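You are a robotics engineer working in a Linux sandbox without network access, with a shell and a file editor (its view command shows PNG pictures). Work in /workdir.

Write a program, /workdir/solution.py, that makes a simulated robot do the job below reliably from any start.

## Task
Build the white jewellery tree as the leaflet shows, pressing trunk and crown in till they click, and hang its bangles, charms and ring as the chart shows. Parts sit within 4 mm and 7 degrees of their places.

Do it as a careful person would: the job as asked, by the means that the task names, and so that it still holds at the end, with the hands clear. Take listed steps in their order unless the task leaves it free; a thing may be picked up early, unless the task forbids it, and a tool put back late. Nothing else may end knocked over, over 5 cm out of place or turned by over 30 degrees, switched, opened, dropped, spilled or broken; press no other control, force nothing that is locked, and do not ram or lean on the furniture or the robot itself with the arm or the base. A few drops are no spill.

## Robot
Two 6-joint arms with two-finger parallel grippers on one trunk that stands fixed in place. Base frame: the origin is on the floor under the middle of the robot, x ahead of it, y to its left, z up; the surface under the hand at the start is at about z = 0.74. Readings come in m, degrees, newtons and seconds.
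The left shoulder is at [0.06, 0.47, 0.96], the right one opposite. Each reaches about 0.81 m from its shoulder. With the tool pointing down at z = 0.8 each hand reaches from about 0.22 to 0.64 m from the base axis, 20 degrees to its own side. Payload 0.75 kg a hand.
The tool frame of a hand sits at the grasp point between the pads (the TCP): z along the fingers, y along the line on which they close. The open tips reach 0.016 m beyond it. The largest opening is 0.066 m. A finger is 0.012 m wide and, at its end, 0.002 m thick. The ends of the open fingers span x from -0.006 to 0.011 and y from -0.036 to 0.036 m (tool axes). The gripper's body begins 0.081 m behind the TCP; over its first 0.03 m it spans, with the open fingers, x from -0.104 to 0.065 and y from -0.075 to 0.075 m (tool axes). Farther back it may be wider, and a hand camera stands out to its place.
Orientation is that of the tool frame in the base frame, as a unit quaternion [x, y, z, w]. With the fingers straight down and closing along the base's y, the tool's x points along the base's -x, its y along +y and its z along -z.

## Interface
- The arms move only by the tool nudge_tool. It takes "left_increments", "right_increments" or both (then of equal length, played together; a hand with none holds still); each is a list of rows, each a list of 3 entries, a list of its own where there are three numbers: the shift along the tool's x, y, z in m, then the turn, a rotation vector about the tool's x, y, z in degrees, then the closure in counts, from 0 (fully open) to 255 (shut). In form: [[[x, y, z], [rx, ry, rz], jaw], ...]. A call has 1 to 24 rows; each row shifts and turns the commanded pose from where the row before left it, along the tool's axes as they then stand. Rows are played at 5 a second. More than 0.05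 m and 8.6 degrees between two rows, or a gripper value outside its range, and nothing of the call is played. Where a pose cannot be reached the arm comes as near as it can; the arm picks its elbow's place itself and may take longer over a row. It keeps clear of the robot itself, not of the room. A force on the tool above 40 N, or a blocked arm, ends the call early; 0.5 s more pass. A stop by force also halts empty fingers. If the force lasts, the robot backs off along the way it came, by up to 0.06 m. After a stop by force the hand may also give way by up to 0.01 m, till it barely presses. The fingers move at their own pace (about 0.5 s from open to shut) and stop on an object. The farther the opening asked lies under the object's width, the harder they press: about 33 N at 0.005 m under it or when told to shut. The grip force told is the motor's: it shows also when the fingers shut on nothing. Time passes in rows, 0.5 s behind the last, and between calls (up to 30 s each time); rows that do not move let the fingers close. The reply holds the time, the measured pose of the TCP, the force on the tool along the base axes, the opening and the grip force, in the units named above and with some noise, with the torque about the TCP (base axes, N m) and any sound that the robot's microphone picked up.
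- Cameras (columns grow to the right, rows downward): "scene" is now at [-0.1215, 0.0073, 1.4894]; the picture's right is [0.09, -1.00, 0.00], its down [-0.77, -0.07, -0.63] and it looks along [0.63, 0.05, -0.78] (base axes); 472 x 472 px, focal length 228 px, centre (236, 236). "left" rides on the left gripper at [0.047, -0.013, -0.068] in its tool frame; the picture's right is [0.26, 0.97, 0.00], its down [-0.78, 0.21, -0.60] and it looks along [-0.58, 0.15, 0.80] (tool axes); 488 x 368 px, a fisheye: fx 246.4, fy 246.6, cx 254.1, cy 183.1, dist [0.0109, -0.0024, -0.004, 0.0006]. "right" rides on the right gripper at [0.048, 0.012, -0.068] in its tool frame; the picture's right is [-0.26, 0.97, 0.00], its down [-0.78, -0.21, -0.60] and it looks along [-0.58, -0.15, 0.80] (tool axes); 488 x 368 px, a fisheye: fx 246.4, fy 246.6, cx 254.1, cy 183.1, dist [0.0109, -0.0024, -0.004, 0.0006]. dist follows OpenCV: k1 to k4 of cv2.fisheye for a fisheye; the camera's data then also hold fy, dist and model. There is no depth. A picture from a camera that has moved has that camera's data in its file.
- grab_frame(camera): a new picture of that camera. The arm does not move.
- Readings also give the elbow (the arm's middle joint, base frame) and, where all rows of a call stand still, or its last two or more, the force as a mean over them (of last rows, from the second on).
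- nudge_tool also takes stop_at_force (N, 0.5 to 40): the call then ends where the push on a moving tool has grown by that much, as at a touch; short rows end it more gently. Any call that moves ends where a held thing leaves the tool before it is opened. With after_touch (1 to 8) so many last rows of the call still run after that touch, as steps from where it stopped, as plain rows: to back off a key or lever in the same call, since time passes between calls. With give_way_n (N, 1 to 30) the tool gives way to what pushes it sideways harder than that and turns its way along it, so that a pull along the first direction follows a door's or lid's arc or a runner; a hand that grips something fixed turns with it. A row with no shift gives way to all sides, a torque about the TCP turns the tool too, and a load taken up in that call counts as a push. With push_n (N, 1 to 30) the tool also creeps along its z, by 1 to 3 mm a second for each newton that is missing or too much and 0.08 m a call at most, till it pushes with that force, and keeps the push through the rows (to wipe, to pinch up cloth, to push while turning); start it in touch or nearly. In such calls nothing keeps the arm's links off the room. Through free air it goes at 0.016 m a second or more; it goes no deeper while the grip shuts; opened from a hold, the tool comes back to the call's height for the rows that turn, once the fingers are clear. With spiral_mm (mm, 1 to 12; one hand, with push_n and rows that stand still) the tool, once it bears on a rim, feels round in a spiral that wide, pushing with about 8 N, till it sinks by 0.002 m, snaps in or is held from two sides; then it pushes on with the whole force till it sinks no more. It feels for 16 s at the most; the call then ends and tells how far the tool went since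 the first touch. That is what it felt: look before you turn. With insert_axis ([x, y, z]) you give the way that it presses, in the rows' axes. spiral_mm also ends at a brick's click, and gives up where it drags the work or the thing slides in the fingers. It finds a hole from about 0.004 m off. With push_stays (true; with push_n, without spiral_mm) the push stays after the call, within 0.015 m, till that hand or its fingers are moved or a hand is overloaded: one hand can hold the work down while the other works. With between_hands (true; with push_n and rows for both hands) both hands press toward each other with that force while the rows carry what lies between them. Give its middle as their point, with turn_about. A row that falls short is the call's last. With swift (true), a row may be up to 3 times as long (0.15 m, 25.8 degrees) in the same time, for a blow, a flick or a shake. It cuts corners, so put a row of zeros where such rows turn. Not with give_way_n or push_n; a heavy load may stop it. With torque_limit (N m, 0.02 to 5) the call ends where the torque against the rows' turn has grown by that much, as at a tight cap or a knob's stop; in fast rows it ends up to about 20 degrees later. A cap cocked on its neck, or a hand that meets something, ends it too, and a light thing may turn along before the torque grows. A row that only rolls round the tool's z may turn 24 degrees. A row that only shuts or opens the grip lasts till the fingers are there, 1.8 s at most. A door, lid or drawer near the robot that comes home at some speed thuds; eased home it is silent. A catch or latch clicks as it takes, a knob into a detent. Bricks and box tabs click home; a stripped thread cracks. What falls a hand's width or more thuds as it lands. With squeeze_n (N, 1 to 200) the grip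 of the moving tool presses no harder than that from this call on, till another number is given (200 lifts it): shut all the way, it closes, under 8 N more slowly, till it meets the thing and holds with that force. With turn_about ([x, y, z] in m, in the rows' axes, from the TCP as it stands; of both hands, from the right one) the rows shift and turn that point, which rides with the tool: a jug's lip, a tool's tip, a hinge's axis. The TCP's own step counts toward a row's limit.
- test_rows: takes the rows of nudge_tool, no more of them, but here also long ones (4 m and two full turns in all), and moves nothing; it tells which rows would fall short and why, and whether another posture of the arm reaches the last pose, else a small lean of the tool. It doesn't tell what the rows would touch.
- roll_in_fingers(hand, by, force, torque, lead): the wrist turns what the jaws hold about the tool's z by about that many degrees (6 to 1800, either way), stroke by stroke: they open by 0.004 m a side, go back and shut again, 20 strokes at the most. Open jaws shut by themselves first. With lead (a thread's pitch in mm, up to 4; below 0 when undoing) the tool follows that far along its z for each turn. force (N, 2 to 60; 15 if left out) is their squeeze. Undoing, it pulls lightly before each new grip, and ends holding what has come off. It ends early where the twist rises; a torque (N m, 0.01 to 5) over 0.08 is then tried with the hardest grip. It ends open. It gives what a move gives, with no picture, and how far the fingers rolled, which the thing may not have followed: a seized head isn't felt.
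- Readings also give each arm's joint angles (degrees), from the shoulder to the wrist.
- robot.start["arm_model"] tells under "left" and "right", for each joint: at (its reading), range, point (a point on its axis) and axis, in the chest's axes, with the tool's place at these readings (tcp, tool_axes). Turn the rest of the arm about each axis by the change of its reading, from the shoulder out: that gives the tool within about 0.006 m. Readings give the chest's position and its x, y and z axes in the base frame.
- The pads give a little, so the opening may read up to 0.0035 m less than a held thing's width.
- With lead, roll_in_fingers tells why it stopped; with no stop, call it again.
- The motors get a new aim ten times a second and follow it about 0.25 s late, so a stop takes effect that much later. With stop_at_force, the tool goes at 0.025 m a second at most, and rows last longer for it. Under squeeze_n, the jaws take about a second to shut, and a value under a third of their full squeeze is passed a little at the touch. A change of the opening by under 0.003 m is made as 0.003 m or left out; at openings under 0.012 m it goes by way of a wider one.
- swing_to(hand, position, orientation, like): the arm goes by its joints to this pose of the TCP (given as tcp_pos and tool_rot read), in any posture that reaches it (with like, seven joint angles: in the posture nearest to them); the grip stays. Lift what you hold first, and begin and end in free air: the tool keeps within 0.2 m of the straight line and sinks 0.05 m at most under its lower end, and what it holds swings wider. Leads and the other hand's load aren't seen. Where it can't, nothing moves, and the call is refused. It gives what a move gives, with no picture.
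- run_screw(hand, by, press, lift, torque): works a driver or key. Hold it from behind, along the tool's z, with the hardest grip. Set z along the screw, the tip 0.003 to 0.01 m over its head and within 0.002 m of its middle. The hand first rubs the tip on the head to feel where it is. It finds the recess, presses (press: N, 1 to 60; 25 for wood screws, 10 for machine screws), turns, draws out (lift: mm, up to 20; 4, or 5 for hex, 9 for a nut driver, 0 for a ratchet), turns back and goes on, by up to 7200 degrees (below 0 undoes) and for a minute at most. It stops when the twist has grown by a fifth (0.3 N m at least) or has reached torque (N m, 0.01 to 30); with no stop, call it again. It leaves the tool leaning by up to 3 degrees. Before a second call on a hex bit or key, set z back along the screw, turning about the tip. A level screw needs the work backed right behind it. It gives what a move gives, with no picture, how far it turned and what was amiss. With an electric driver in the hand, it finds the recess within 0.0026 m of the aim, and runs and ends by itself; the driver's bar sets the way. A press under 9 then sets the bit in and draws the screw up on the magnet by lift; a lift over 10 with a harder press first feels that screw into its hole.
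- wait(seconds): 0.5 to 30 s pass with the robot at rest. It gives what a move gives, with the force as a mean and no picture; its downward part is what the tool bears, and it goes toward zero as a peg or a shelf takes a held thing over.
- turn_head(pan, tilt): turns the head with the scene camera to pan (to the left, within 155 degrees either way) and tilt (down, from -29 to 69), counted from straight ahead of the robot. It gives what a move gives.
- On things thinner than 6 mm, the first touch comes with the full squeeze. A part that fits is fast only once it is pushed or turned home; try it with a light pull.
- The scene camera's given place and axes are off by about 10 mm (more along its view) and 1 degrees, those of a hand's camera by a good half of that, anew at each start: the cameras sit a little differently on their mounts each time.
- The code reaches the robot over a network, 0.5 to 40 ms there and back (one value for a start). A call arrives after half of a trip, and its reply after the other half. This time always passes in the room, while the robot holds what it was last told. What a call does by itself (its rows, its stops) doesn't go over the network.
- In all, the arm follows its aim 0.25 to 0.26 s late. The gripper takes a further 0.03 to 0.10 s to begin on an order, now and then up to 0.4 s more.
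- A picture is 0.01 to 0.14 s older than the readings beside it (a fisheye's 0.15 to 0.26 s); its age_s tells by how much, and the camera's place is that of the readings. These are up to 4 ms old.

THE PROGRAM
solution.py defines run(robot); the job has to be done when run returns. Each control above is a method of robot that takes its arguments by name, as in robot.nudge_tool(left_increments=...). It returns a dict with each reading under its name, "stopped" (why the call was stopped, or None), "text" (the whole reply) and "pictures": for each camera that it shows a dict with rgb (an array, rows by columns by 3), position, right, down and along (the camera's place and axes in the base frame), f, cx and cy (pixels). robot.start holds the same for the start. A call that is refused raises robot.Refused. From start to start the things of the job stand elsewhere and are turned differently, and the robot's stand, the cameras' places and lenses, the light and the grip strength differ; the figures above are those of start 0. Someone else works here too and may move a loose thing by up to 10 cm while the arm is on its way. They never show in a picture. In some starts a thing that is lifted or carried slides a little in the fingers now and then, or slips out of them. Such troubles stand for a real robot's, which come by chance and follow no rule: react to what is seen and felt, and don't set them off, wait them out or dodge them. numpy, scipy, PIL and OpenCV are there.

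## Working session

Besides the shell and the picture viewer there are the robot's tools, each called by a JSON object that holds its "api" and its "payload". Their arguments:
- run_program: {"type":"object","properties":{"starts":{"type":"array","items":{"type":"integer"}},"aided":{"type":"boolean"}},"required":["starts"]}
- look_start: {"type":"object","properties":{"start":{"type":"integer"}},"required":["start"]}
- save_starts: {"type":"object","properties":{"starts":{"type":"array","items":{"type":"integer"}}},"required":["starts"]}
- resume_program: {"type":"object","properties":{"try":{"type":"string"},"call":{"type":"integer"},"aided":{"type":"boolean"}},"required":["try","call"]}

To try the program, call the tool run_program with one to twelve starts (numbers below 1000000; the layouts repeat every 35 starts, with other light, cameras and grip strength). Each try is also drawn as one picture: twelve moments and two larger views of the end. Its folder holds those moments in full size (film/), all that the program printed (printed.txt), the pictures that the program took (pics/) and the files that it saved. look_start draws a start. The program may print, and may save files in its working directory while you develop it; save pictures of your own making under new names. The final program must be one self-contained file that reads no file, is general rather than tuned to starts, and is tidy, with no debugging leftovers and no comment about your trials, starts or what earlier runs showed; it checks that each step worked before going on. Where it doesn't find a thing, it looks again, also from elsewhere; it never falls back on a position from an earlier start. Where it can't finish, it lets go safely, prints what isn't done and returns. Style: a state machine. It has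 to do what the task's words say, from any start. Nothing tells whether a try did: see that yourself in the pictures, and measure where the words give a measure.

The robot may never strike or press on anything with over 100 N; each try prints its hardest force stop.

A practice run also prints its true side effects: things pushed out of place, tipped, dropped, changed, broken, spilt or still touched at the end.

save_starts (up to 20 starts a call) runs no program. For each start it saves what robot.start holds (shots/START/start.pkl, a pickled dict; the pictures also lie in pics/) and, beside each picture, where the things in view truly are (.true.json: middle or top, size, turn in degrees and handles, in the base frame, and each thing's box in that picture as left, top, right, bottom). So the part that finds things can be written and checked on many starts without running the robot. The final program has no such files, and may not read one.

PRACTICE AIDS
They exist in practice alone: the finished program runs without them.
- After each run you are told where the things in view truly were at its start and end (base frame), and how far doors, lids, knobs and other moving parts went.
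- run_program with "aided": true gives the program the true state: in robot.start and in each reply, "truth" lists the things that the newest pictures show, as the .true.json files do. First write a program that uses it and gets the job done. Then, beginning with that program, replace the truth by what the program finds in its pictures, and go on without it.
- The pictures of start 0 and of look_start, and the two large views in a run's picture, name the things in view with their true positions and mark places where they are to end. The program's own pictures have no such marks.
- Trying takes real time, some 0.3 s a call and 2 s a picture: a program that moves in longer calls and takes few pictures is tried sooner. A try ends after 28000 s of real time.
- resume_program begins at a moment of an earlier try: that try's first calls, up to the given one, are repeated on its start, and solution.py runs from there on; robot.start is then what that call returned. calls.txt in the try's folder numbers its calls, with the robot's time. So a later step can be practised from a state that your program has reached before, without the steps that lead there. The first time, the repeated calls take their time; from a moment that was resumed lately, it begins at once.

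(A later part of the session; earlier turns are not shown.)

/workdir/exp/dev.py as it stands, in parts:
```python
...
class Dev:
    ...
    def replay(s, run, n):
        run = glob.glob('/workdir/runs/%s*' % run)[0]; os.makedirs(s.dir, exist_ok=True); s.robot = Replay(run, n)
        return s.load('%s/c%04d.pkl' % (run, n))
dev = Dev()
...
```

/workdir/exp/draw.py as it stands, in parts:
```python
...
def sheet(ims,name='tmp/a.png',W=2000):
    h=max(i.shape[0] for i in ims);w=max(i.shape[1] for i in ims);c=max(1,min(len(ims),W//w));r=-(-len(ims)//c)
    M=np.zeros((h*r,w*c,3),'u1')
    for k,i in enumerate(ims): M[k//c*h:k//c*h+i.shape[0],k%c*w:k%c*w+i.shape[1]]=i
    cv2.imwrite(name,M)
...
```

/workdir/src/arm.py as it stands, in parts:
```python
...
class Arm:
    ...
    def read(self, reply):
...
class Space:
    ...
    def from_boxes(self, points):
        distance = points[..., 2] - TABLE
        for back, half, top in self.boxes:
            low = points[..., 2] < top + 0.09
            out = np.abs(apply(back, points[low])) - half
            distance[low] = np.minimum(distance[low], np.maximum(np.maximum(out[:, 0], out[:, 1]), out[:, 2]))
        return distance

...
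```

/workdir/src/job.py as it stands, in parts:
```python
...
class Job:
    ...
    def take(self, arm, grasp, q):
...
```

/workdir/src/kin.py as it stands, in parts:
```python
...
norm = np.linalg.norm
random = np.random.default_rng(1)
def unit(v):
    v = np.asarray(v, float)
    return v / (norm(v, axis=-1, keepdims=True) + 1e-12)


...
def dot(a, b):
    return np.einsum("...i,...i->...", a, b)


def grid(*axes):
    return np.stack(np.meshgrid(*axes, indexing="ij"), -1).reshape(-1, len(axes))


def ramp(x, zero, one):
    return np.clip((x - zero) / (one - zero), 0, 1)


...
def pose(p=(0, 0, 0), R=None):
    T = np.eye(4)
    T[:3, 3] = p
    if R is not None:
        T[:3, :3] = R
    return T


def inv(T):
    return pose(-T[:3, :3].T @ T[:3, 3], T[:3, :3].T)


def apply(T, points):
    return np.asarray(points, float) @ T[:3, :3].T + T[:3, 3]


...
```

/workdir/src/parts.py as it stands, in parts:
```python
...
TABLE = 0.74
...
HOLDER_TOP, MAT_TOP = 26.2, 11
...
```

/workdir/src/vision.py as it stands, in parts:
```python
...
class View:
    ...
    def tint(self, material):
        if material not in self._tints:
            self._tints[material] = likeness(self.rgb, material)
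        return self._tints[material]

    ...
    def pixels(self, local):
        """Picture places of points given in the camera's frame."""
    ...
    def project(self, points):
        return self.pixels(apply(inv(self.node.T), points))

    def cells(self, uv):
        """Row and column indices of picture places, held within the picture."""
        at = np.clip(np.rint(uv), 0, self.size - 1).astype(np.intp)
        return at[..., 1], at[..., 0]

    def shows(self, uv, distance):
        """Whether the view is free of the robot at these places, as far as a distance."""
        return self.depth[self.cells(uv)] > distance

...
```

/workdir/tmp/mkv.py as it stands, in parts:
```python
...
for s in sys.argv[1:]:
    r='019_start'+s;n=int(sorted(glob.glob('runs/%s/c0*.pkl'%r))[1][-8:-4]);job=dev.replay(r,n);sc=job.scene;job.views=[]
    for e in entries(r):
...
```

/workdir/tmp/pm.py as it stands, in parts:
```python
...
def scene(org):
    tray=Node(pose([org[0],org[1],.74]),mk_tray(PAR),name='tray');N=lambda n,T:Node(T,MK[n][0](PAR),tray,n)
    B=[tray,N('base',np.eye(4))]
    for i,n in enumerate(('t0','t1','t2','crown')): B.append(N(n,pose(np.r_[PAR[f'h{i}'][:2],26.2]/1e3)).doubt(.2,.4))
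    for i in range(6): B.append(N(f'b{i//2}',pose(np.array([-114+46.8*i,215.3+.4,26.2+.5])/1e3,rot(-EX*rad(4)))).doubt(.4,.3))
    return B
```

View /workdir/tmp/a.png

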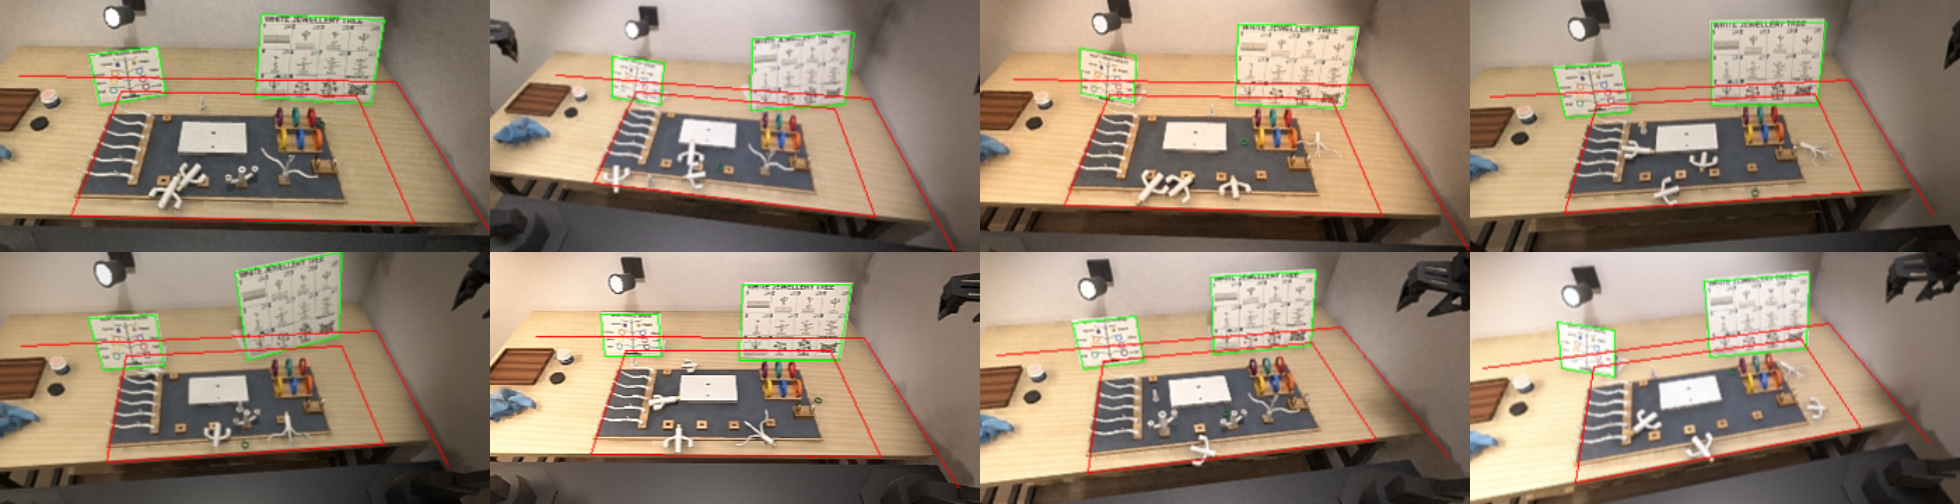

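```bash
cd /workdir && cat exp/dev.py exp/draw.py tmp/lib.py tmp/ed.py mk.py; head -60 src/kin.py
```

```text
# ================= development harness (never part of the final program)
import os, pickle, sys, time, traceback, types, glob
class Pick(pickle.Pickler):
    def persistent_id(s, o):
        if isinstance(o, (type, types.FunctionType)) and globals().get(o.__name__) is o: return ('g', o.__name__)
        if isinstance(o, (Tap, Replay)): return ('robot',)
        if isinstance(o, np.ndarray) and id(o) in dev.files: return ('pic', dev.files[id(o)][0])
    def reducer_override(s, o):
        if isinstance(o, View):
            d = {k: v for k, v in o.__dict__.items() if k not in ('rgb', '_oriented', 'depth', 'clear') and not k.startswith('_')}
            d['depth'] = cv2.imencode('.png', np.uint16(np.clip(o.depth, 0, 9) * 1000))[1]
            d['clear'] = cv2.imencode('.png', o.clear)[1]
            return (new_view, (), d, None, None, set_view)
        return NotImplemented
def new_view(): return View.__new__(View)
def set_view(v, d):
    v.__dict__.update(d); v.depth = np.float32(cv2.imdecode(d['depth'], -1)) / 1000; v.clear = cv2.imdecode(d['clear'], -1)
    v.set_balance(v.balance)
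class Unpick(pickle.Unpickler):
    def persistent_load(s, p):
        if p[0] == 'g': return globals()[p[1]]
        if p[0] == 'robot': return dev.robot
        f = p[1] if os.path.exists(p[1]) else sorted(glob.glob('/workdir/runs/*/' + os.path.basename(p[1])))[0]
        a = np.load(f); dev.keep(a, p[1]); return a
class Tap:
    def __init__(s, robot): s.r = robot; s.start = robot.start; s.Refused = robot.Refused
    def __getattr__(s, name):
        if name.startswith('__'): raise AttributeError(name)
        def call(**a):
            dev.n += 1
            try: rep = getattr(s.r, name)(**a)
            except s.Refused as e:
                dev.record(name, a, str(e)); dev.note('REFUSED', name, str(e)[:200]); raise
            dev.record(name, a, rep)
            return rep
        return call
class Replay:
    class Refused(Exception): pass
    class End(BaseException): pass
    def __init__(s, run, n=0):
        s.f = open(run + '/log.pkl', 'rb'); s.n = n; s.start = Unpick(s.f).load()['rep']
    def __getattr__(s, name):
        if name.startswith('__'): raise AttributeError(name)
        def call(**a):
            while True:
                try: e = Unpick(s.f).load()
                except EOFError: raise s.End('end of log')
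                if e['n'] > s.n and (e['name'] == name or name == 'grab_frame' or e['name'] == 'grab_frame'): break
            if e['name'] != name or a.get('camera') != e['args'].get('camera'): raise s.End('diverged at %d: %s for %s' % (e['n'], e['name'], name))
            s.n = dev.n = e['n']
            if isinstance(e['rep'], str): raise s.Refused(e['rep'])
            dev.heed(e['rep']); return e['rep']
        return call
class Dev:
    def __init__(s): s.n = 0; s.files = {}; s.out = sys.stdout; s.log = None; s.robot = None; s.clock = 0; s.truth = {}; s.dir = '/workdir/tmp/dev/'; s.t0 = time.time(); s.stop = None; s.shown = []
    def keep(s, a, f):
        import weakref
        k = id(a); s.files[k] = (f, weakref.ref(a, lambda _: s.files.pop(k, None)))
    def heed(s, rep):
        s.clock = rep.get('clock', s.clock)
        if rep.get('truth'): s.things = rep['truth']
        for t in rep.get('truth') or []: s.truth[t['name']] = t
        extra = {k: v for k, v in rep.items() if v and not k.startswith(('left', 'right', 'chest', 'head', 'text', 'pic', 'truth', 'clock', 'taken'))}
        if extra: s.note('REPLY', str(extra)[:300])
    def record(s, name, a, rep):
        if not isinstance(rep, str):
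            for c, p in rep.get('pictures', {}).items():
                f = '%s_%04d_%s.npy' % (s.tag, s.n, c); p['rgb'] = np.array(p['rgb'], np.uint8); np.save(f, p['rgb']); s.keep(p['rgb'], f)
            s.heed(rep); rep = {k: ({c: dict(p) for c, p in v.items()} if k == 'pictures' else v) for k, v in rep.items()}
        Pick(s.log).dump(dict(n=s.n, name=name, args=a, rep=rep)); s.log.flush()
    def note(s, *a): print('%4d %6.1f' % (s.n, s.clock), *a, file=s.out, flush=True)
    def show(s, views, outs, label=''):
        f = s.dir + 'v%04d_%s.jpg' % (s.n, label.replace(' ', '_')[:30]); s.shown.append(f)
        cv2.imwrite(f, np.hstack([draw(v, outs, 2, '%d %s' % (s.n, label))[:736] if v.dist is not None else draw(v, outs, 2, label)[104:840] for v in views]))
    def checkpoint(s, job):
        s.note('=====', job.state.name, job.part.name if job.part else '', 'wall %.0f cpu %.0f' % (time.time() - s.t0, time.process_time()))
        if s.log:
            with open('c%04d.pkl' % s.n, 'wb') as f: Pick(f).dump((job, random.bit_generator.state, s.truth))
        if s.stop and eval(s.stop, globals(), dict(job=job, n=s.n, state=job.state.name, part=job.part.name if job.part else '')): raise Replay.End('stop')
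    def cheat(s, scene):
        y = [t for t in s.truth.values() if t['name'].startswith('yellow')][0]['centre']; d = scene.tray.T[:3, 3] - [y[0] - .028, y[1] + .215, .74]
        for part in scene.parts:
            t = s.truth.get({'spur': 'ring spur', 'green ring': 'green resin ring'}.get(part.name))
            if t: part.local = yawed(t['centre'] + d - (0.0185 * EZ if part.peg else 0), t['yaw']); part.found = True; part.doubt(2, 3)
    def load(s, path):
        job, state, s.truth = Unpick(open(path, 'rb')).load(); random.bit_generator.state = state
        s.n = int(path[-8:-4])
        for p, new in zip(job.scene.parts, kit(job.scene.foot)):
            for k, v in new.__dict__.items():
                if k in ('shape', 'slot', 'seat', 'way', 'spine', 'dip', 'length') or not hasattr(p, k): setattr(p, k, v)
        if s.robot is not None:
            fresh = Job(s.robot)
            for old, new in zip([job, job.scene] + job.scene.arms, [fresh, fresh.scene] + fresh.scene.arms):
                for k, v in new.__dict__.items():
                    if k == 'gripper' or not hasattr(old, k): setattr(old, k, v)
        for o in job.scene.parts + [job.scene.tray, job.scene.foot] + [v.node for v in getattr(job.scene, 'views', [])]: o.__dict__.setdefault('expected', None)
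        for arm in job.scene.arms:
            if 'balance' in arm.__dict__: arm.whites = [arm.__dict__.pop('balance')] * 200
            vs = [v for v in getattr(job.scene, 'views', []) if getattr(v, 'arm', None) is arm]
            if getattr(arm, 'field', None) is None and vs:
                import copy; f = arm.field = copy.copy(vs[0]); f.node = Node(arm.mount); f.depth = 9 * np.float32(f.clear)
                for c in arm.gripper.pieces(FULL_OPENING)[:5]: f.cover(c)
        return job
    def replay(s, run, n):
        run = glob.glob('/workdir/runs/%s*' % run)[0]; os.makedirs(s.dir, exist_ok=True); s.robot = Replay(run, n)
        return s.load('%s/c%04d.pkl' % (run, n))
dev = Dev()
def run(robot):
    dev.out = open('out.txt', 'w'); dev.log = open('log.pkl', 'wb'); dev.dir = ''; dev.tag = 'p%08x' % np.random.default_rng().integers(1 << 32)
    dev.robot = Tap(robot); dev.stop = STOP
    try:
        job = dev.load(RESUME) if RESUME else None
        dev.record('start', {}, robot.start)
        job = job or Job(dev.robot)
        globals().get('experiment', Job.run)(job)
    except Replay.End: pass
    except Exception: dev.note(traceback.format_exc()); print(traceback.format_exc()[-160:])
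    dev.note('end wall %.0f cpu %.0f' % (time.time() - dev.t0, time.process_time()))
U=np.repeat([1e3,57.2958],3)
def ortho(v,z,x,y,res,org=(0,0),g=0.02):
    xs=np.arange(x[1],x[0],-res);ys=np.arange(y[1],y[0],-res)
    P=grid(xs+org[0],ys+org[1],[z]).reshape(len(xs),len(ys),3)
    uv=v.project(P).astype('f');im=cv2.remap(v.raw,uv,None,cv2.INTER_CUBIC).clip(0,255).astype('u1')[...,::-1].copy()
    return im
def draw(v,outs,s=2,label='',mask=False):
    im=v.raw[...,::-1].astype('u1')
    if mask: im[v.depth<1,0]=160
    im=cv2.resize(im,None,fx=s,fy=s,interpolation=cv2.INTER_CUBIC)
    for o in outs:
        if o.view is not v: continue
        sup=o.support() if hasattr(o,'merit') else np.ones(len(o.uv))
        for (u,w),k in zip(o.uv,sup):
            x,y=int((u+.5)*s),int((w+.5)*s);im[max(y-1,0):y+1,max(x-1,0):x+1]=(0,255,0) if k>0.4 else (0,0,255)
    cv2.putText(im,label,(3,20),0,0.6,(0,255,255),2);return im
def sheet(ims,name='tmp/a.png',W=2000):
    h=max(i.shape[0] for i in ims);w=max(i.shape[1] for i in ims);c=max(1,min(len(ims),W//w));r=-(-len(ims)//c)
    M=np.zeros((h*r,w*c,3),'u1')
    for k,i in enumerate(ims): M[k//c*h:k//c*h+i.shape[0],k%c*w:k%c*w+i.shape[1]]=i
    cv2.imwrite(name,M)
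np.set_printoptions(suppress=True,linewidth=170,precision=2)
import pickle,sys,time,json,os,glob
SRC=open('/workdir/src/ORDER').read().split()
for f in SRC: exec(compile(open(f'/workdir/src/{f}.py').read(),f'/workdir/src/{f}.py','exec'))
exec(open('/workdir/exp/draw.py').read())
def loadpics(run):
    L=pickle.load(open(run+'/log.pkl','rb'));out=[];last=None
    for e in L:
        if 'left_tcp_pos' in e['rep']: last=e
        if e['name']=='grab_frame':
            c,p=list(e['rep']['pictures'].items())[0]; out.append(dict(cam=c,pic=p,rep=last['rep']))
    return out
exec(compile(open('/workdir/exp/dev.py').read(),'/workdir/exp/dev.py','exec'))
def entries(run):
    f=open(glob.glob('/workdir/runs/%s*'%run)[0]+'/log.pkl','rb')
    while True:
        try: yield Unpick(f).load()
        except EOFError: return
def sub(f,*pairs):
    p='/workdir/src/%s.py'%f;s=open(p).read()
    for a,b in zip(pairs[::2],pairs[1::2]):
        if isinstance(a,tuple):
            i=s.index(a[0]);j=s.index(a[1],i+1) if a[1] else len(s);s=s[:i]+b+s[j:]
        else:
            assert s.count(a)==1,(f,a,s.count(a));s=s.replace(a,b)
    open(p,'w').write(s)
#!/usr/bin/env python3
"""mk.py final | mk.py [resume=RUN:CALL] [stop=EXPR] [exp=NAME]"""
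import sys,re,glob
a=dict(x.split('=',1) for x in sys.argv[1:] if '=' in x)
src=''.join(open(f'/workdir/src/{f}.py').read() for f in open('/workdir/src/ORDER').read().split())
if 'final' in sys.argv:
    src=''.join(l for l in src.splitlines(True) if not re.match(r'\s*dev\.',l))
    assert not re.search(r'\bdev\b',src)
else:
    res=None
    if 'resume' in a:
        r,n=a['resume'].split(':');res='%s/c%04d.pkl'%(glob.glob('/workdir/runs/%s*'%r)[0],int(n));open(res)
    src+='\n'+open('/workdir/exp/draw.py').read()+open('/workdir/exp/dev.py').read()+'RESUME=%r\nSTOP=%r\n'%(res,a.get('stop'))
    if 'exp' in a: src+=open('/workdir/exp/%s.py'%a['exp']).read()
compile(src,'solution.py','exec');open('/workdir/solution.py','w').write(src);print(len(src.splitlines()),'lines')
import enum
import itertools
import math

import cv2
import numpy as np
from scipy import ndimage
from scipy.spatial import ConvexHull, cKDTree
from scipy.spatial.transform import Rotation

# ---------------------------------------------------------------- geometry

EX, EY, EZ = np.eye(3)
rad, deg = np.radians, np.degrees
norm = np.linalg.norm
random = np.random.default_rng(1)


def unit(v):
    v = np.asarray(v, float)
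    return v / (norm(v, axis=-1, keepdims=True) + 1e-12)


def cross(a, b):
    return np.stack([a[..., 1] * b[..., 2] - a[..., 2] * b[..., 1],
                     a[..., 2] * b[..., 0] - a[..., 0] * b[..., 2],
                     a[..., 0] * b[..., 1] - a[..., 1] * b[..., 0]], -1)


def dot(a, b):
    return np.einsum("...i,...i->...", a, b)


def grid(*axes):
    return np.stack(np.meshgrid(*axes, indexing="ij"), -1).reshape(-1, len(axes))


def ramp(x, zero, one):
    return np.clip((x - zero) / (one - zero), 0, 1)


def rot(v):
    """Rotation matrix of a rotation vector."""
    return cv2.Rodrigues(np.asarray(v, float).reshape(3, 1))[0]


def rotvec(R):
    w = 0.5 * np.array([R[2, 1] - R[1, 2], R[0, 2] - R[2, 0], R[1, 0] - R[0, 1]])
    s, c = norm(w), 0.5 * (R[0, 0] + R[1, 1] + R[2, 2] - 1)
    if c < -0.99:
        return Rotation.from_matrix(R[:3, :3]).as_rotvec()
    return w * (math.atan2(s, c) / s if s > 1e-12 else 1.0)


def pose(p=(0, 0, 0), R=None):
    T = np.eye(4)
    T[:3, 3] = p
    if R is not None:
        T[:3, :3] = R
    return T
```

```bash
cd /workdir && cat > tmp/t1.py <<'E'
exec(open('tmp/lib.py').read())
job=dev.replay('019_start'+sys.argv[1],999);ims=[]
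for v in job.views[:20:2]:
    im=v.raw[...,::-1].copy();ims.append(im)
    m=np.dstack([v.tint(WHITE)*255]*3).astype('u1');m[...,1]=np.maximum(m[...,1],v.tint(GREEN)*255);m[v.depth<1]=(120,0,0);ims.append(m)
sheet(ims)
E
python3 tmp/t1.py 28; sed -n 60,188p src/kin.py | grep -n "^def \|^class \|^[A-Z]" 
```

```text
4:def inv(T):
8:def apply(T, points):
12:def apply_each(poses, points):
16:def shifted(T, d):
23:def backed(T, distance):
28:def twist(T):
32:def untwist(v):
36:def yawed(p, degrees):
40:def frame(z, x_hint):
47:def gap(A, B):
52:def blend(A, B, s):
59:HANDS = ("left", "right")
60:SIDE = {"left": -1.0, "right": 1.0}
61:SHOULDER = {"left": np.array([0.06, 0.47, 0.96]), "right": np.array([0.06, -0.47, 0.96])}
62:UPPER, UPPER_LEAN = math.hypot(0.05955, 0.3), math.atan2(0.05955, 0.3)
63:FOREARM, HAND_LENGTH = 0.3, 0.1998
64:JOINT_LOW = rad([-60, -95, 26, -172, -100, -172])
65:JOINT_HIGH = rad([100, 67, 172, 172, 120, 172])
68:def axis_turns(axis, a):
78:def chain(hand, q):
91:def forward(hand, q):
95:def postures(hand, T):
112:def jacobian(hand, q):
122:def read_joints(hand, reply):
```

View /workdir/tmp/a.png

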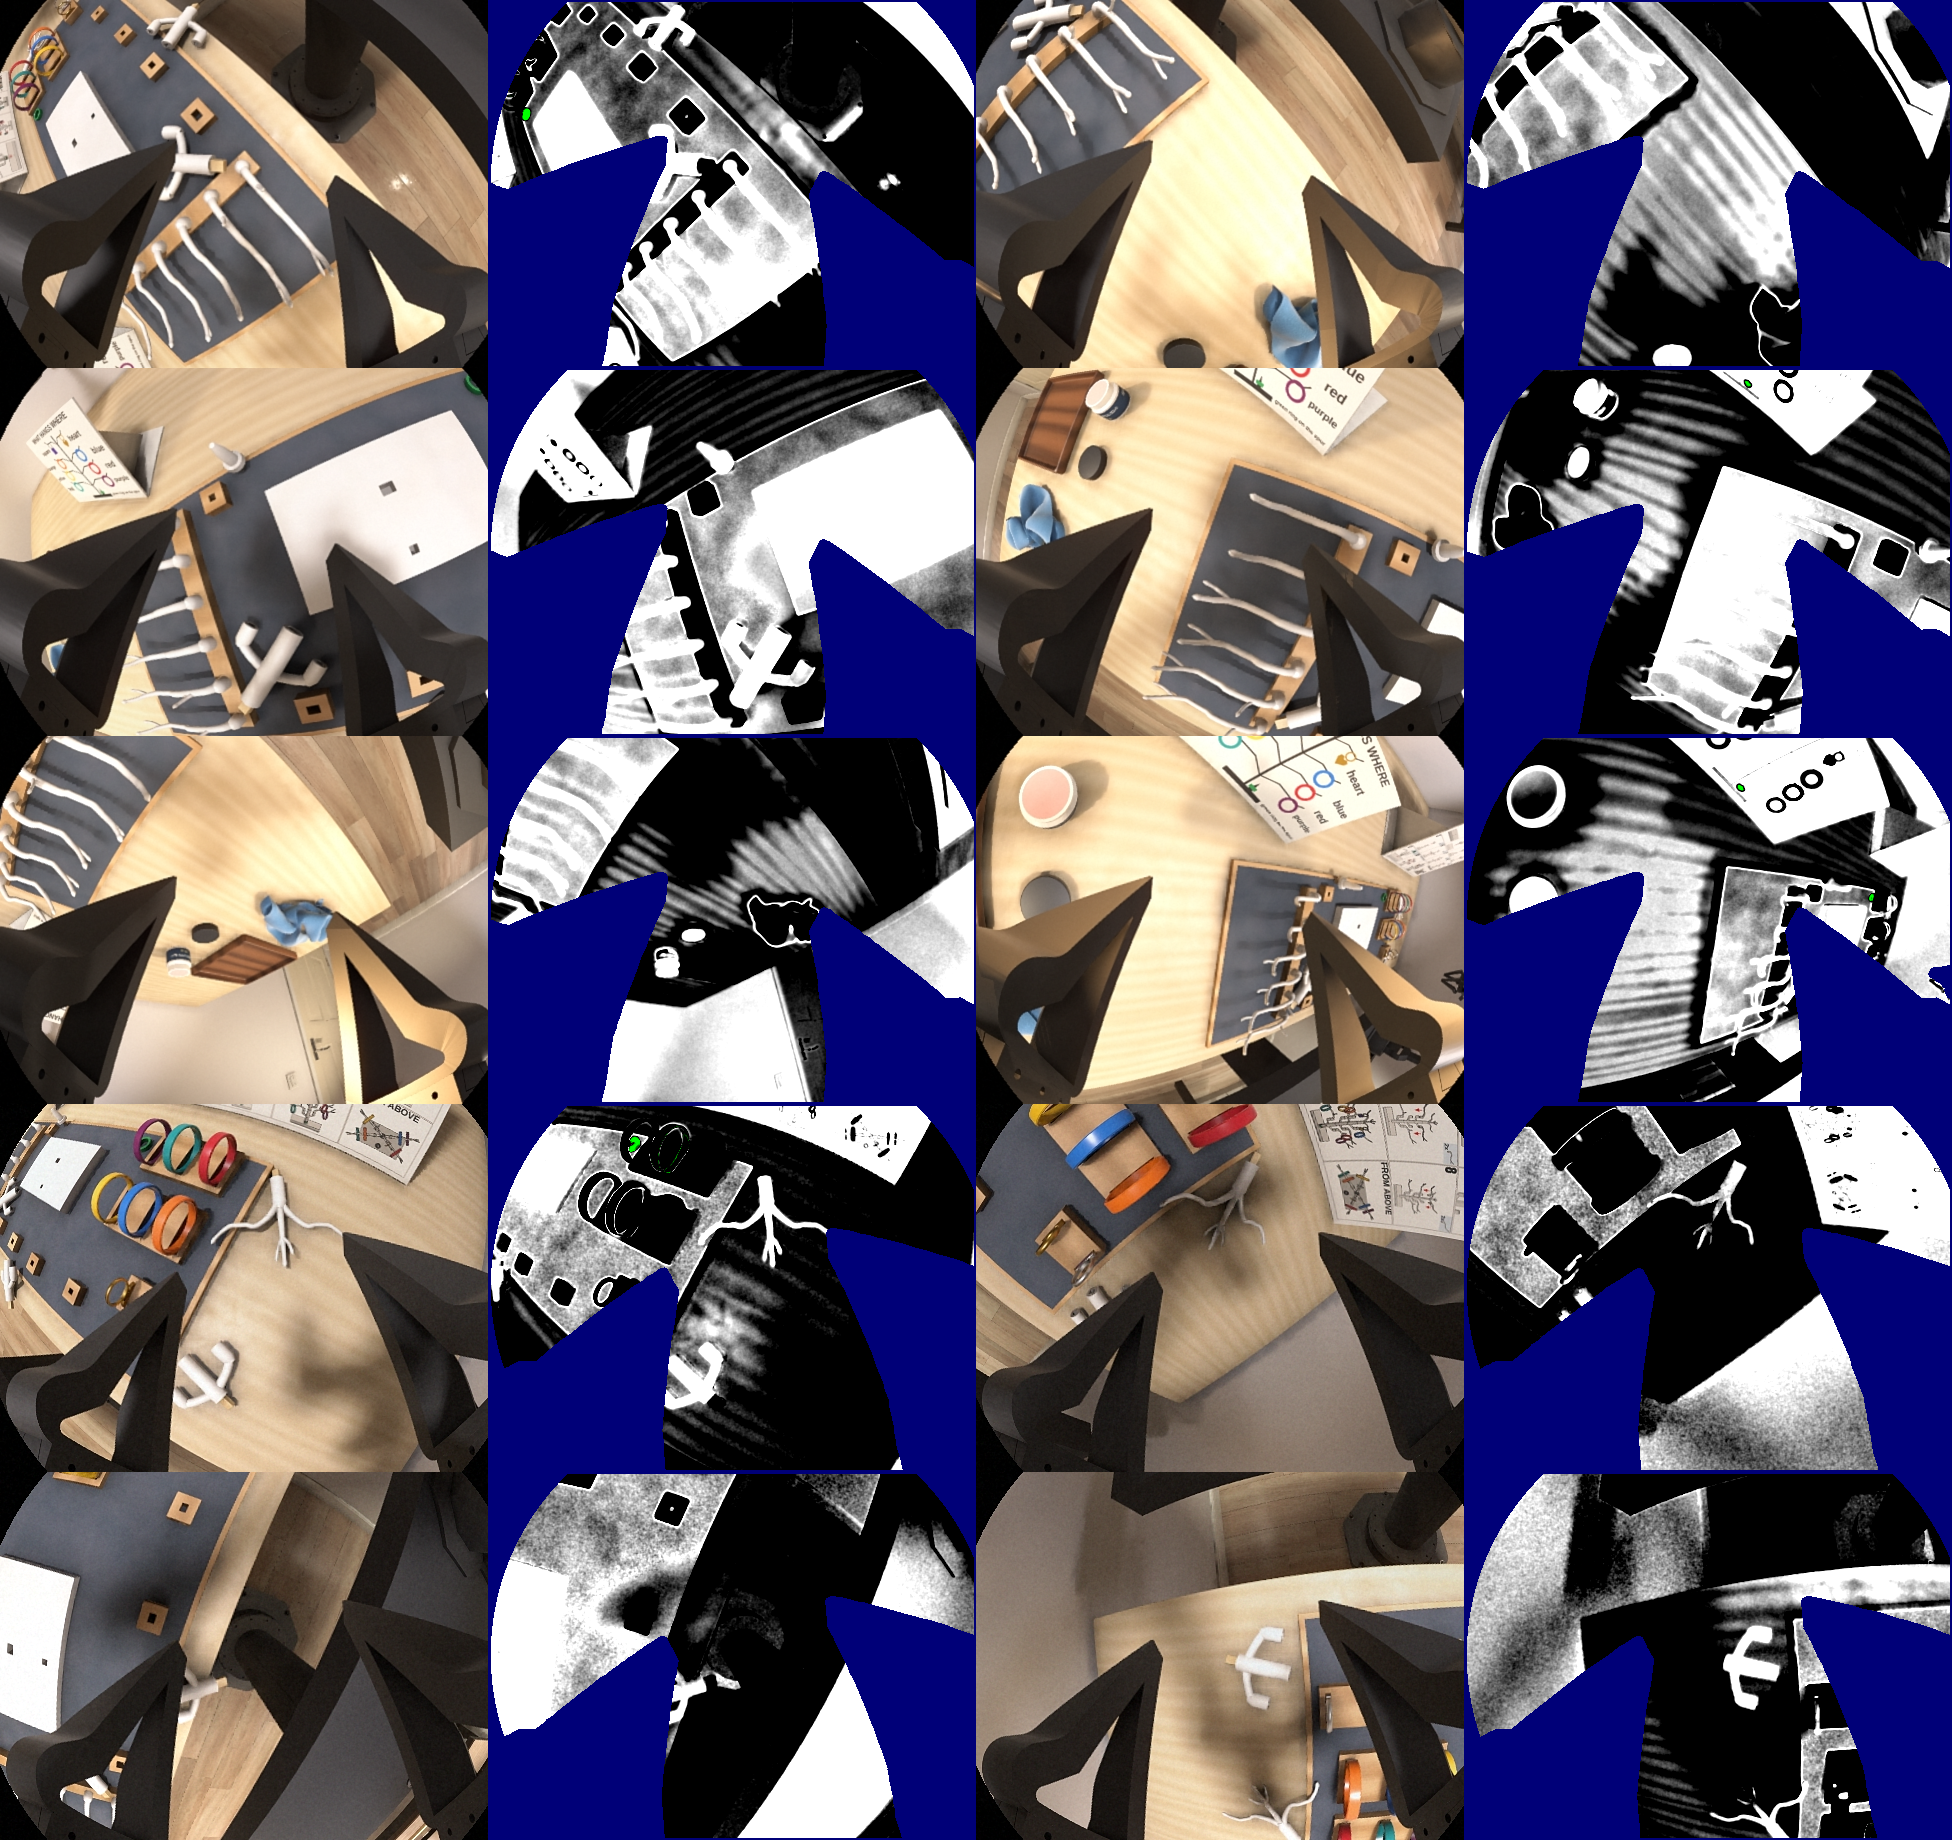

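```bash
cd /workdir && cat > tmp/t1.py <<'E'
exec(open('tmp/lib.py').read())
def standout(view, material, tray):
    ground = np.float32(cv2.medianBlur(view.raw, 61)) * np.float32(view.balance)
    odd = ramp(np.abs(np.log((view.rgb + 20) / (ground + 20))).max(2), 0.06, 0.16) * view.tint(material)
    if material == WHITE:
        uv = view.project(apply(tray.T, grid(np.arange(-145, 150, 15), np.arange(-355, 360, 15), [MAT_TOP]) / 1e3))
        values = view.rgb.mean(2)
        mat = values[view.cells(uv[view.shows(uv, 1.0)])]
        odd *= ramp(values / np.percentile(np.r_[mat, 40], 35), 1.15, 1.45)
    return odd
ims=[]
for s,ks in (('28',(0,6,12,18)),('27',(1,3)),('17',(2,12)),('4',(1,11)),('8',(1,3))):
  job=dev.replay('019_start'+s,999)
  for k in ks:
    v=job.views[k]
    im=v.raw[...,::-1].copy();ims.append(im)
    m=np.dstack([standout(v,WHITE,job.scene.tray)*255]*3).astype('u1');m[...,1]=np.maximum(m[...,1],standout(v,GREEN,0)*255);m[v.depth<1]=(120,0,0);ims.append(m)
sheet([cv2.resize(i,None,fx=.68,fy=.68,interpolation=cv2.INTER_AREA) for i in ims])
E
python3 tmp/t1.py 28
```

```text
(no output)
```

View /workdir/tmp/a.png

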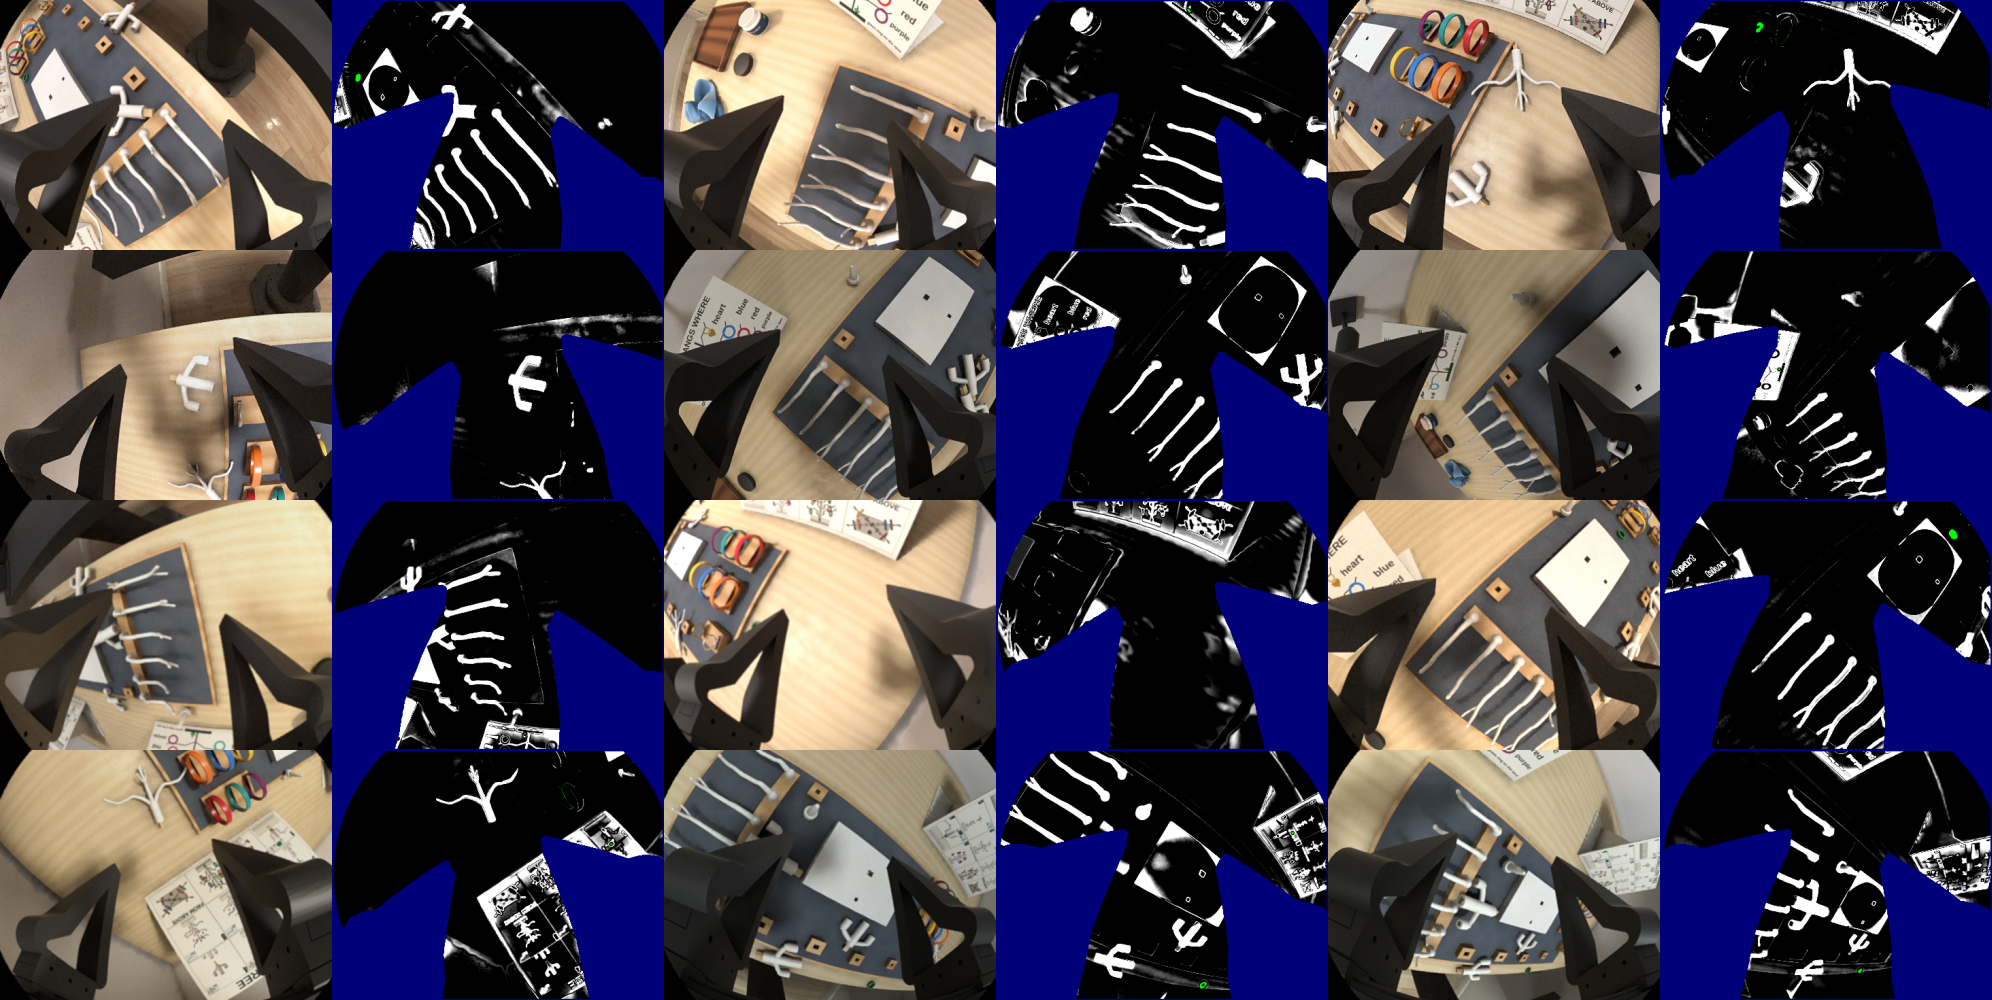

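```bash
cd /workdir && cat >> src/find.py <<'E'


def standing_out(scene, view, material):
    """How much each pixel looks like a material and unlike the ground behind it, and the trust in that."""
    on_foot = np.zeros_like(view.clear)
    rim = view.project(apply(scene.foot.T, scene.foot.shape.samples[:, :3]))
    on_foot = cv2.fillPoly(on_foot, [cv2.convexHull(np.int32(np.rint(rim)))], 1) > 0
    ground = cv2.medianBlur(view.raw, 61)
    if on_foot.any():
        white = np.where(on_foot[..., None], view.raw, np.uint8(np.median(view.raw[on_foot], 0)))
        ground[on_foot] = cv2.medianBlur(white, 31)[on_foot]
    contrast = np.abs(np.log((view.rgb + 20) / (ground * np.float32(view.balance) + 20))).max(2)
    odd = ramp(contrast * (1 + on_foot), 0.06, 0.16) * view.tint(material)
    if material == WHITE:
        uv = view.project(apply(scene.tray.T, grid(range(-145, 150, 15), range(-355, 360, 15), [MAT_TOP]) / 1e3))
        values = view.rgb.mean(2)
        odd *= ramp(values / np.percentile(np.r_[values[view.cells(uv[view.shows(uv, 1.0)])], 40], 35), 1.15, 1.45)
    odd = cv2.dilate(np.float32(odd), np.ones((3, 3), np.uint8))
    return odd, np.where(on_foot, 0.3 + 0.7 * odd, 1)


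class Volume:
    """How well many views agree that each place over a stretch of the table holds some material."""

    CELL = 0.003

    def __init__(self, scene, views, corners, height, material):
        self.low = np.r_[corners[0] - 0.03, TABLE - 0.006]
        axes = [np.arange(low, high, self.CELL, np.float32) for low, high in zip(self.low, np.r_[corners[1] + 0.03, TABLE + height])]
        self.points = grid(*axes[::-1])[:, ::-1]
        votes, voters = np.zeros((2, len(self.points)), np.float32)
        for view in views:
            odd, trust = standing_out(scene, view, material)
            local = apply(np.float32(inv(view.node.T)), self.points)
            distance = np.sqrt(dot(local, local))
            near = np.flatnonzero((distance < 0.55) & (local[:, 2] > 0.5 * distance))
            cells = view.cells(view.pixels(local[near]))
            weight = (view.depth[cells] > distance[near]) * trust[cells] * ramp(distance[near], 0.6, 0.3)
            votes[near] += weight * odd[cells]
            voters[near] += weight
        values = ramp(votes / (voters + 0.7), 0.25, 0.8)
        full = np.flatnonzero(values)
        space = scene.space(scene.arms[0], alone=True)
        values[full[(space.from_boxes(self.points[full]) < 0) | (space.from_beads(self.points[full]) < 0.003)]] = 0
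        self.values = values.reshape([len(axis) for axis in axes[::-1]])

    def proposals(self, shape, count):
        """Poses in which a shape fills the volume best."""
        beads = shape.beads[(shape.beads[:, 2] > 0) | (shape.material != WHITE)]
        girth = beads[:, 3] - 0.05 * norm(beads[:, :3] - beads[:, :3].mean(0), axis=1)
        anchor = beads[girth.argmax()]
        inner = beads[:, :3] - anchor[:3]
        halo = (inner[:, None] + (beads[:, None, 3:] + 0.007) * unit(random.normal(size=(len(beads), 20, 3)))).reshape(-1, 3)
        halo = halo[(norm(halo[:, None] - inner, axis=2) - beads[:, 3]).min(1) > 0.006]
        thick = ndimage.gaussian_filter(self.values, max(1, 0.6 * anchor[3] / self.CELL))
        ridge = np.flatnonzero(thick > np.maximum(0.9 * ndimage.maximum_filter(thick, 5), 0.3 * thick.max()))
        if not len(ridge):
            return []
        ridge = ridge[spread_out(self.points[ridge], 500, 0.004)]
        blurred = ndimage.gaussian_filter(ndimage.maximum_filter(self.values, 3) + self.values, 1.2)
        turns = Rotation.random(8000, random)
        offsets = np.intp(np.rint(turns.as_matrix() @ inner[spread_out(inner, 24)].T / self.CELL))
        offsets = np.einsum("nip,i->pn", offsets, np.array(blurred.strides[::-1]) // blurred.itemsize)
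        scores = np.array([blurred.take(cell + offsets, mode="clip").sum(0) for cell in ridge])
        best = np.argpartition(-scores, 3, axis=1)[:, :3]
        places, turns = np.repeat(self.points[ridge], 3, 0), turns[best.ravel()].as_matrix()
        inner, halo = inner[spread_out(inner, 50)], halo[spread_out(halo, 50)]
        probes, weights = np.vstack([inner, halo]), np.r_[np.full(len(inner), 1 / len(inner)), np.full(len(halo), -0.7 / len(halo))]
        sharp = ndimage.gaussian_filter(self.values, 0.6)
        for values, size, kept in ((blurred, 1, 200), (blurred, 0.6, 60), (sharp, 0.5, 20), (sharp, 0.25, count)):
            scores = np.full(len(places), -np.inf)
            for k in range(min(60, 12000 // len(places))):
                step = random.normal(size=(2, len(places), 3)) * size * (k > 0)
                moved, turned = places + 0.002 * step[0], turns @ Rotation.from_rotvec(0.1 * step[1]).as_matrix()
                cells = (np.moveaxis(turned @ probes.T + (moved - self.low)[..., None], 1, 0) / self.CELL)[::-1]
                tried = ndimage.map_coordinates(values, cells, order=1) @ weights
                better = tried > scores
                places[better], turns[better], scores[better] = moved[better], turned[better], tried[better]
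            chosen, bodies = [], np.swapaxes(turns @ inner.T, 1, 2) + places[:, None]
            while len(chosen) < kept and scores.max() > 0.15:
                chosen.append(scores.argmax())
                apart = cKDTree(bodies[chosen[-1]]).query(bodies[:, :12])[0].mean(1)
                scores = scores * np.where(apart < 0.004, 0, np.where(apart < 0.03, 0.8 if kept == count else 0.97, 1))
            if not chosen:
                return []
            places, turns = places[chosen], turns[chosen]
        return [pose(place, turn) @ pose(-anchor[:3]) for place, turn in zip(places, turns)]
E
sed -n '/^class Space/,$p' src/arm.py
```

```text
class Space:
    """What one arm has to keep clear of: beads, boxes and the table."""

    FAR = 0.03

    def __init__(self, arm, beads, boxes, load=None):
        self.arm, self.beads, self.boxes = arm, beads, boxes
        self.load = np.zeros((0, 4)) if load is None else load
        groups = [beads[beads[:, 3] < 0.005], beads[(beads[:, 3] >= 0.005) & (beads[:, 3] < 0.02)],
                  beads[beads[:, 3] >= 0.02]]
        self.trees = [(cKDTree(group[:, :3]), np.r_[group[:, 3], 0]) for group in groups if len(group)]

    def from_boxes(self, points):
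        distance = points[..., 2] - TABLE
        for back, half, top in self.boxes:
            low = points[..., 2] < top + 0.09
            out = np.abs(apply(back, points[low])) - half
            distance[low] = np.minimum(distance[low], np.maximum(np.maximum(out[:, 0], out[:, 1]), out[:, 2]))
        return distance

    def around(self, points, radii):
        """The least room around each set of beads."""
        distance = self.from_boxes(points)
        for tree, sizes in self.trees:
            nearest, index = tree.query(points, distance_upper_bound=np.max(radii) + sizes.max() + self.FAR)
            distance = np.minimum(distance, nearest - sizes[index])
        return (distance - radii).min(-1)

    def hand_room(self, tools, opening):
        """The room around the gripper at each of some tool poses."""
        room, hand = [], self.arm.gripper.beads(opening)
        for T in np.array_split(tools, 1 + len(tools) // 200):
            least = (self.from_boxes(apply_each(T, hand[:, :3])) - hand[:, 3]).min(1)
            local = np.float32(self.beads[:, :3]) @ np.float32(T[:, :3, :3]) - np.float32(T[:, None, :3, 3] @ T[:, :3, :3])
            out = np.abs(local - np.float32([-0.023, 0, -0.075])) - np.float32([0.093, 0.078, 0.094])
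            i, k = np.nonzero(np.maximum(np.maximum(out[..., 0], out[..., 1]), out[..., 2]) < self.beads[:, 3] + self.FAR)
            np.minimum.at(least, i, self.arm.gripper.distance(local[i, k], opening) - self.beads[k, 3])
            room.append(least)
        return np.minimum(np.concatenate(room), self.FAR)

    def room(self, q, opening=None):
        """The room around the arm, the gripper and its load in each of some postures."""
        tools, links = self.arm.tool_at(q), self.arm.links(q)
        room = np.minimum(self.hand_room(tools, self.arm.opening if opening is None else opening),
                          self.around(links[..., :3], links[..., 3]))
        if len(self.load):
            room = np.minimum(room, self.around(apply_each(tools, self.load[:, :3]), self.load[:, 3]))
        return room

    def blocks(self, eye, points):
        """Which points cannot be seen from the eye."""
        rays, spare = points - eye, 0.014
        along = np.clip((self.beads[:, :3] - eye) @ unit(rays).T, 0, norm(rays, axis=1) - spare)
        miss = norm(eye + along[..., None] * unit(rays) - self.beads[:, None, :3], axis=2)
        steps = eye + np.linspace(0.1, 0.95, 18)[:, None, None] * rays
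        return (miss < self.beads[:, 3:] + 0.003).any(0) | (self.from_boxes(steps) < 0).any(0)

    def way_clear(self, q):
        """Small steps from a posture out to where there is ample room."""
        way, room = [q], self.room(q[None])[0]
        while room < 0.026 and len(way) < 15:
            steps = np.clip(way[-1] + 0.01 * unit(random.normal(size=(60, 6))) / LEVERS, JOINT_LOW, JOINT_HIGH)
            rooms = self.room(steps)
            if rooms.max() < room + 0.0003:
                break
            way, room = way + [steps[rooms.argmax()]], rooms.max()
        return way

    def route(self, goal):
        """Joint waypoints to a goal, found by two random trees; None where there is no way."""
        ends, margin = np.array([self.arm.q, goal]), 0.025
        end_room = self.room(ends)

        def advance(a, b):
            """The farthest free posture on the line from a to b."""
            line = np.linspace(a, b, 2 + int(norm((b - a) * LEVERS) / 0.012))
            for chunk in np.array_split(line[1:], 1 + len(line) // 24):
                near_ends = end_room - 0.002 + 8 * margin * norm((chunk[:, None] - ends) * LEVERS, axis=2)
                for q, free in zip(chunk, self.room(chunk) > np.minimum(margin, near_ends.min(1))):
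                    if not free:
                        return a
                    a = q
            return b

        if advance(ends[0], goal) is goal:
            return [goal]
        trees = [[self.way_clear(q)] for q in ends]
        for k in range(600):
            margin, ways = np.interp(k, (100, 500), (0.025, 0.007)), [None, None]
            detour = rad(random.normal([-8, -25, 8, 0, 0, 0], [20, 18, 25, 30, 35, 35])) * random.uniform(0.3, 1.6)
            target = np.clip(ends[0] + random.uniform(-0.1, 1.1) * (ends[1] - ends[0]) + detour, JOINT_LOW, JOINT_HIGH)
            for side in (k % 2, 1 - k % 2):
                way = trees[side][norm((np.array([way[-1] for way in trees[side]]) - target) * LEVERS, axis=1).argmin()]
                target = advance(way[-1], target)
                ways[side] = way + [target]
                if target is not way[-1]:
                    trees[side].append(ways[side])
            if ways[0][-1] is ways[1][-1]:
                stops = [q for a, b in itertools.pairwise(ways[0] + ways[1][-2::-1]) for q in np.linspace(a, b, 4)[1:]]
                path = [ends[0]]
                while stops:
                    skip = next(k for k in reversed(range(len(stops))) if not k or advance(path[-1], stops[k]) is stops[k])
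                    path, stops = path + [stops[skip]], stops[skip + 1:]
                return path[1:]
        return None
```

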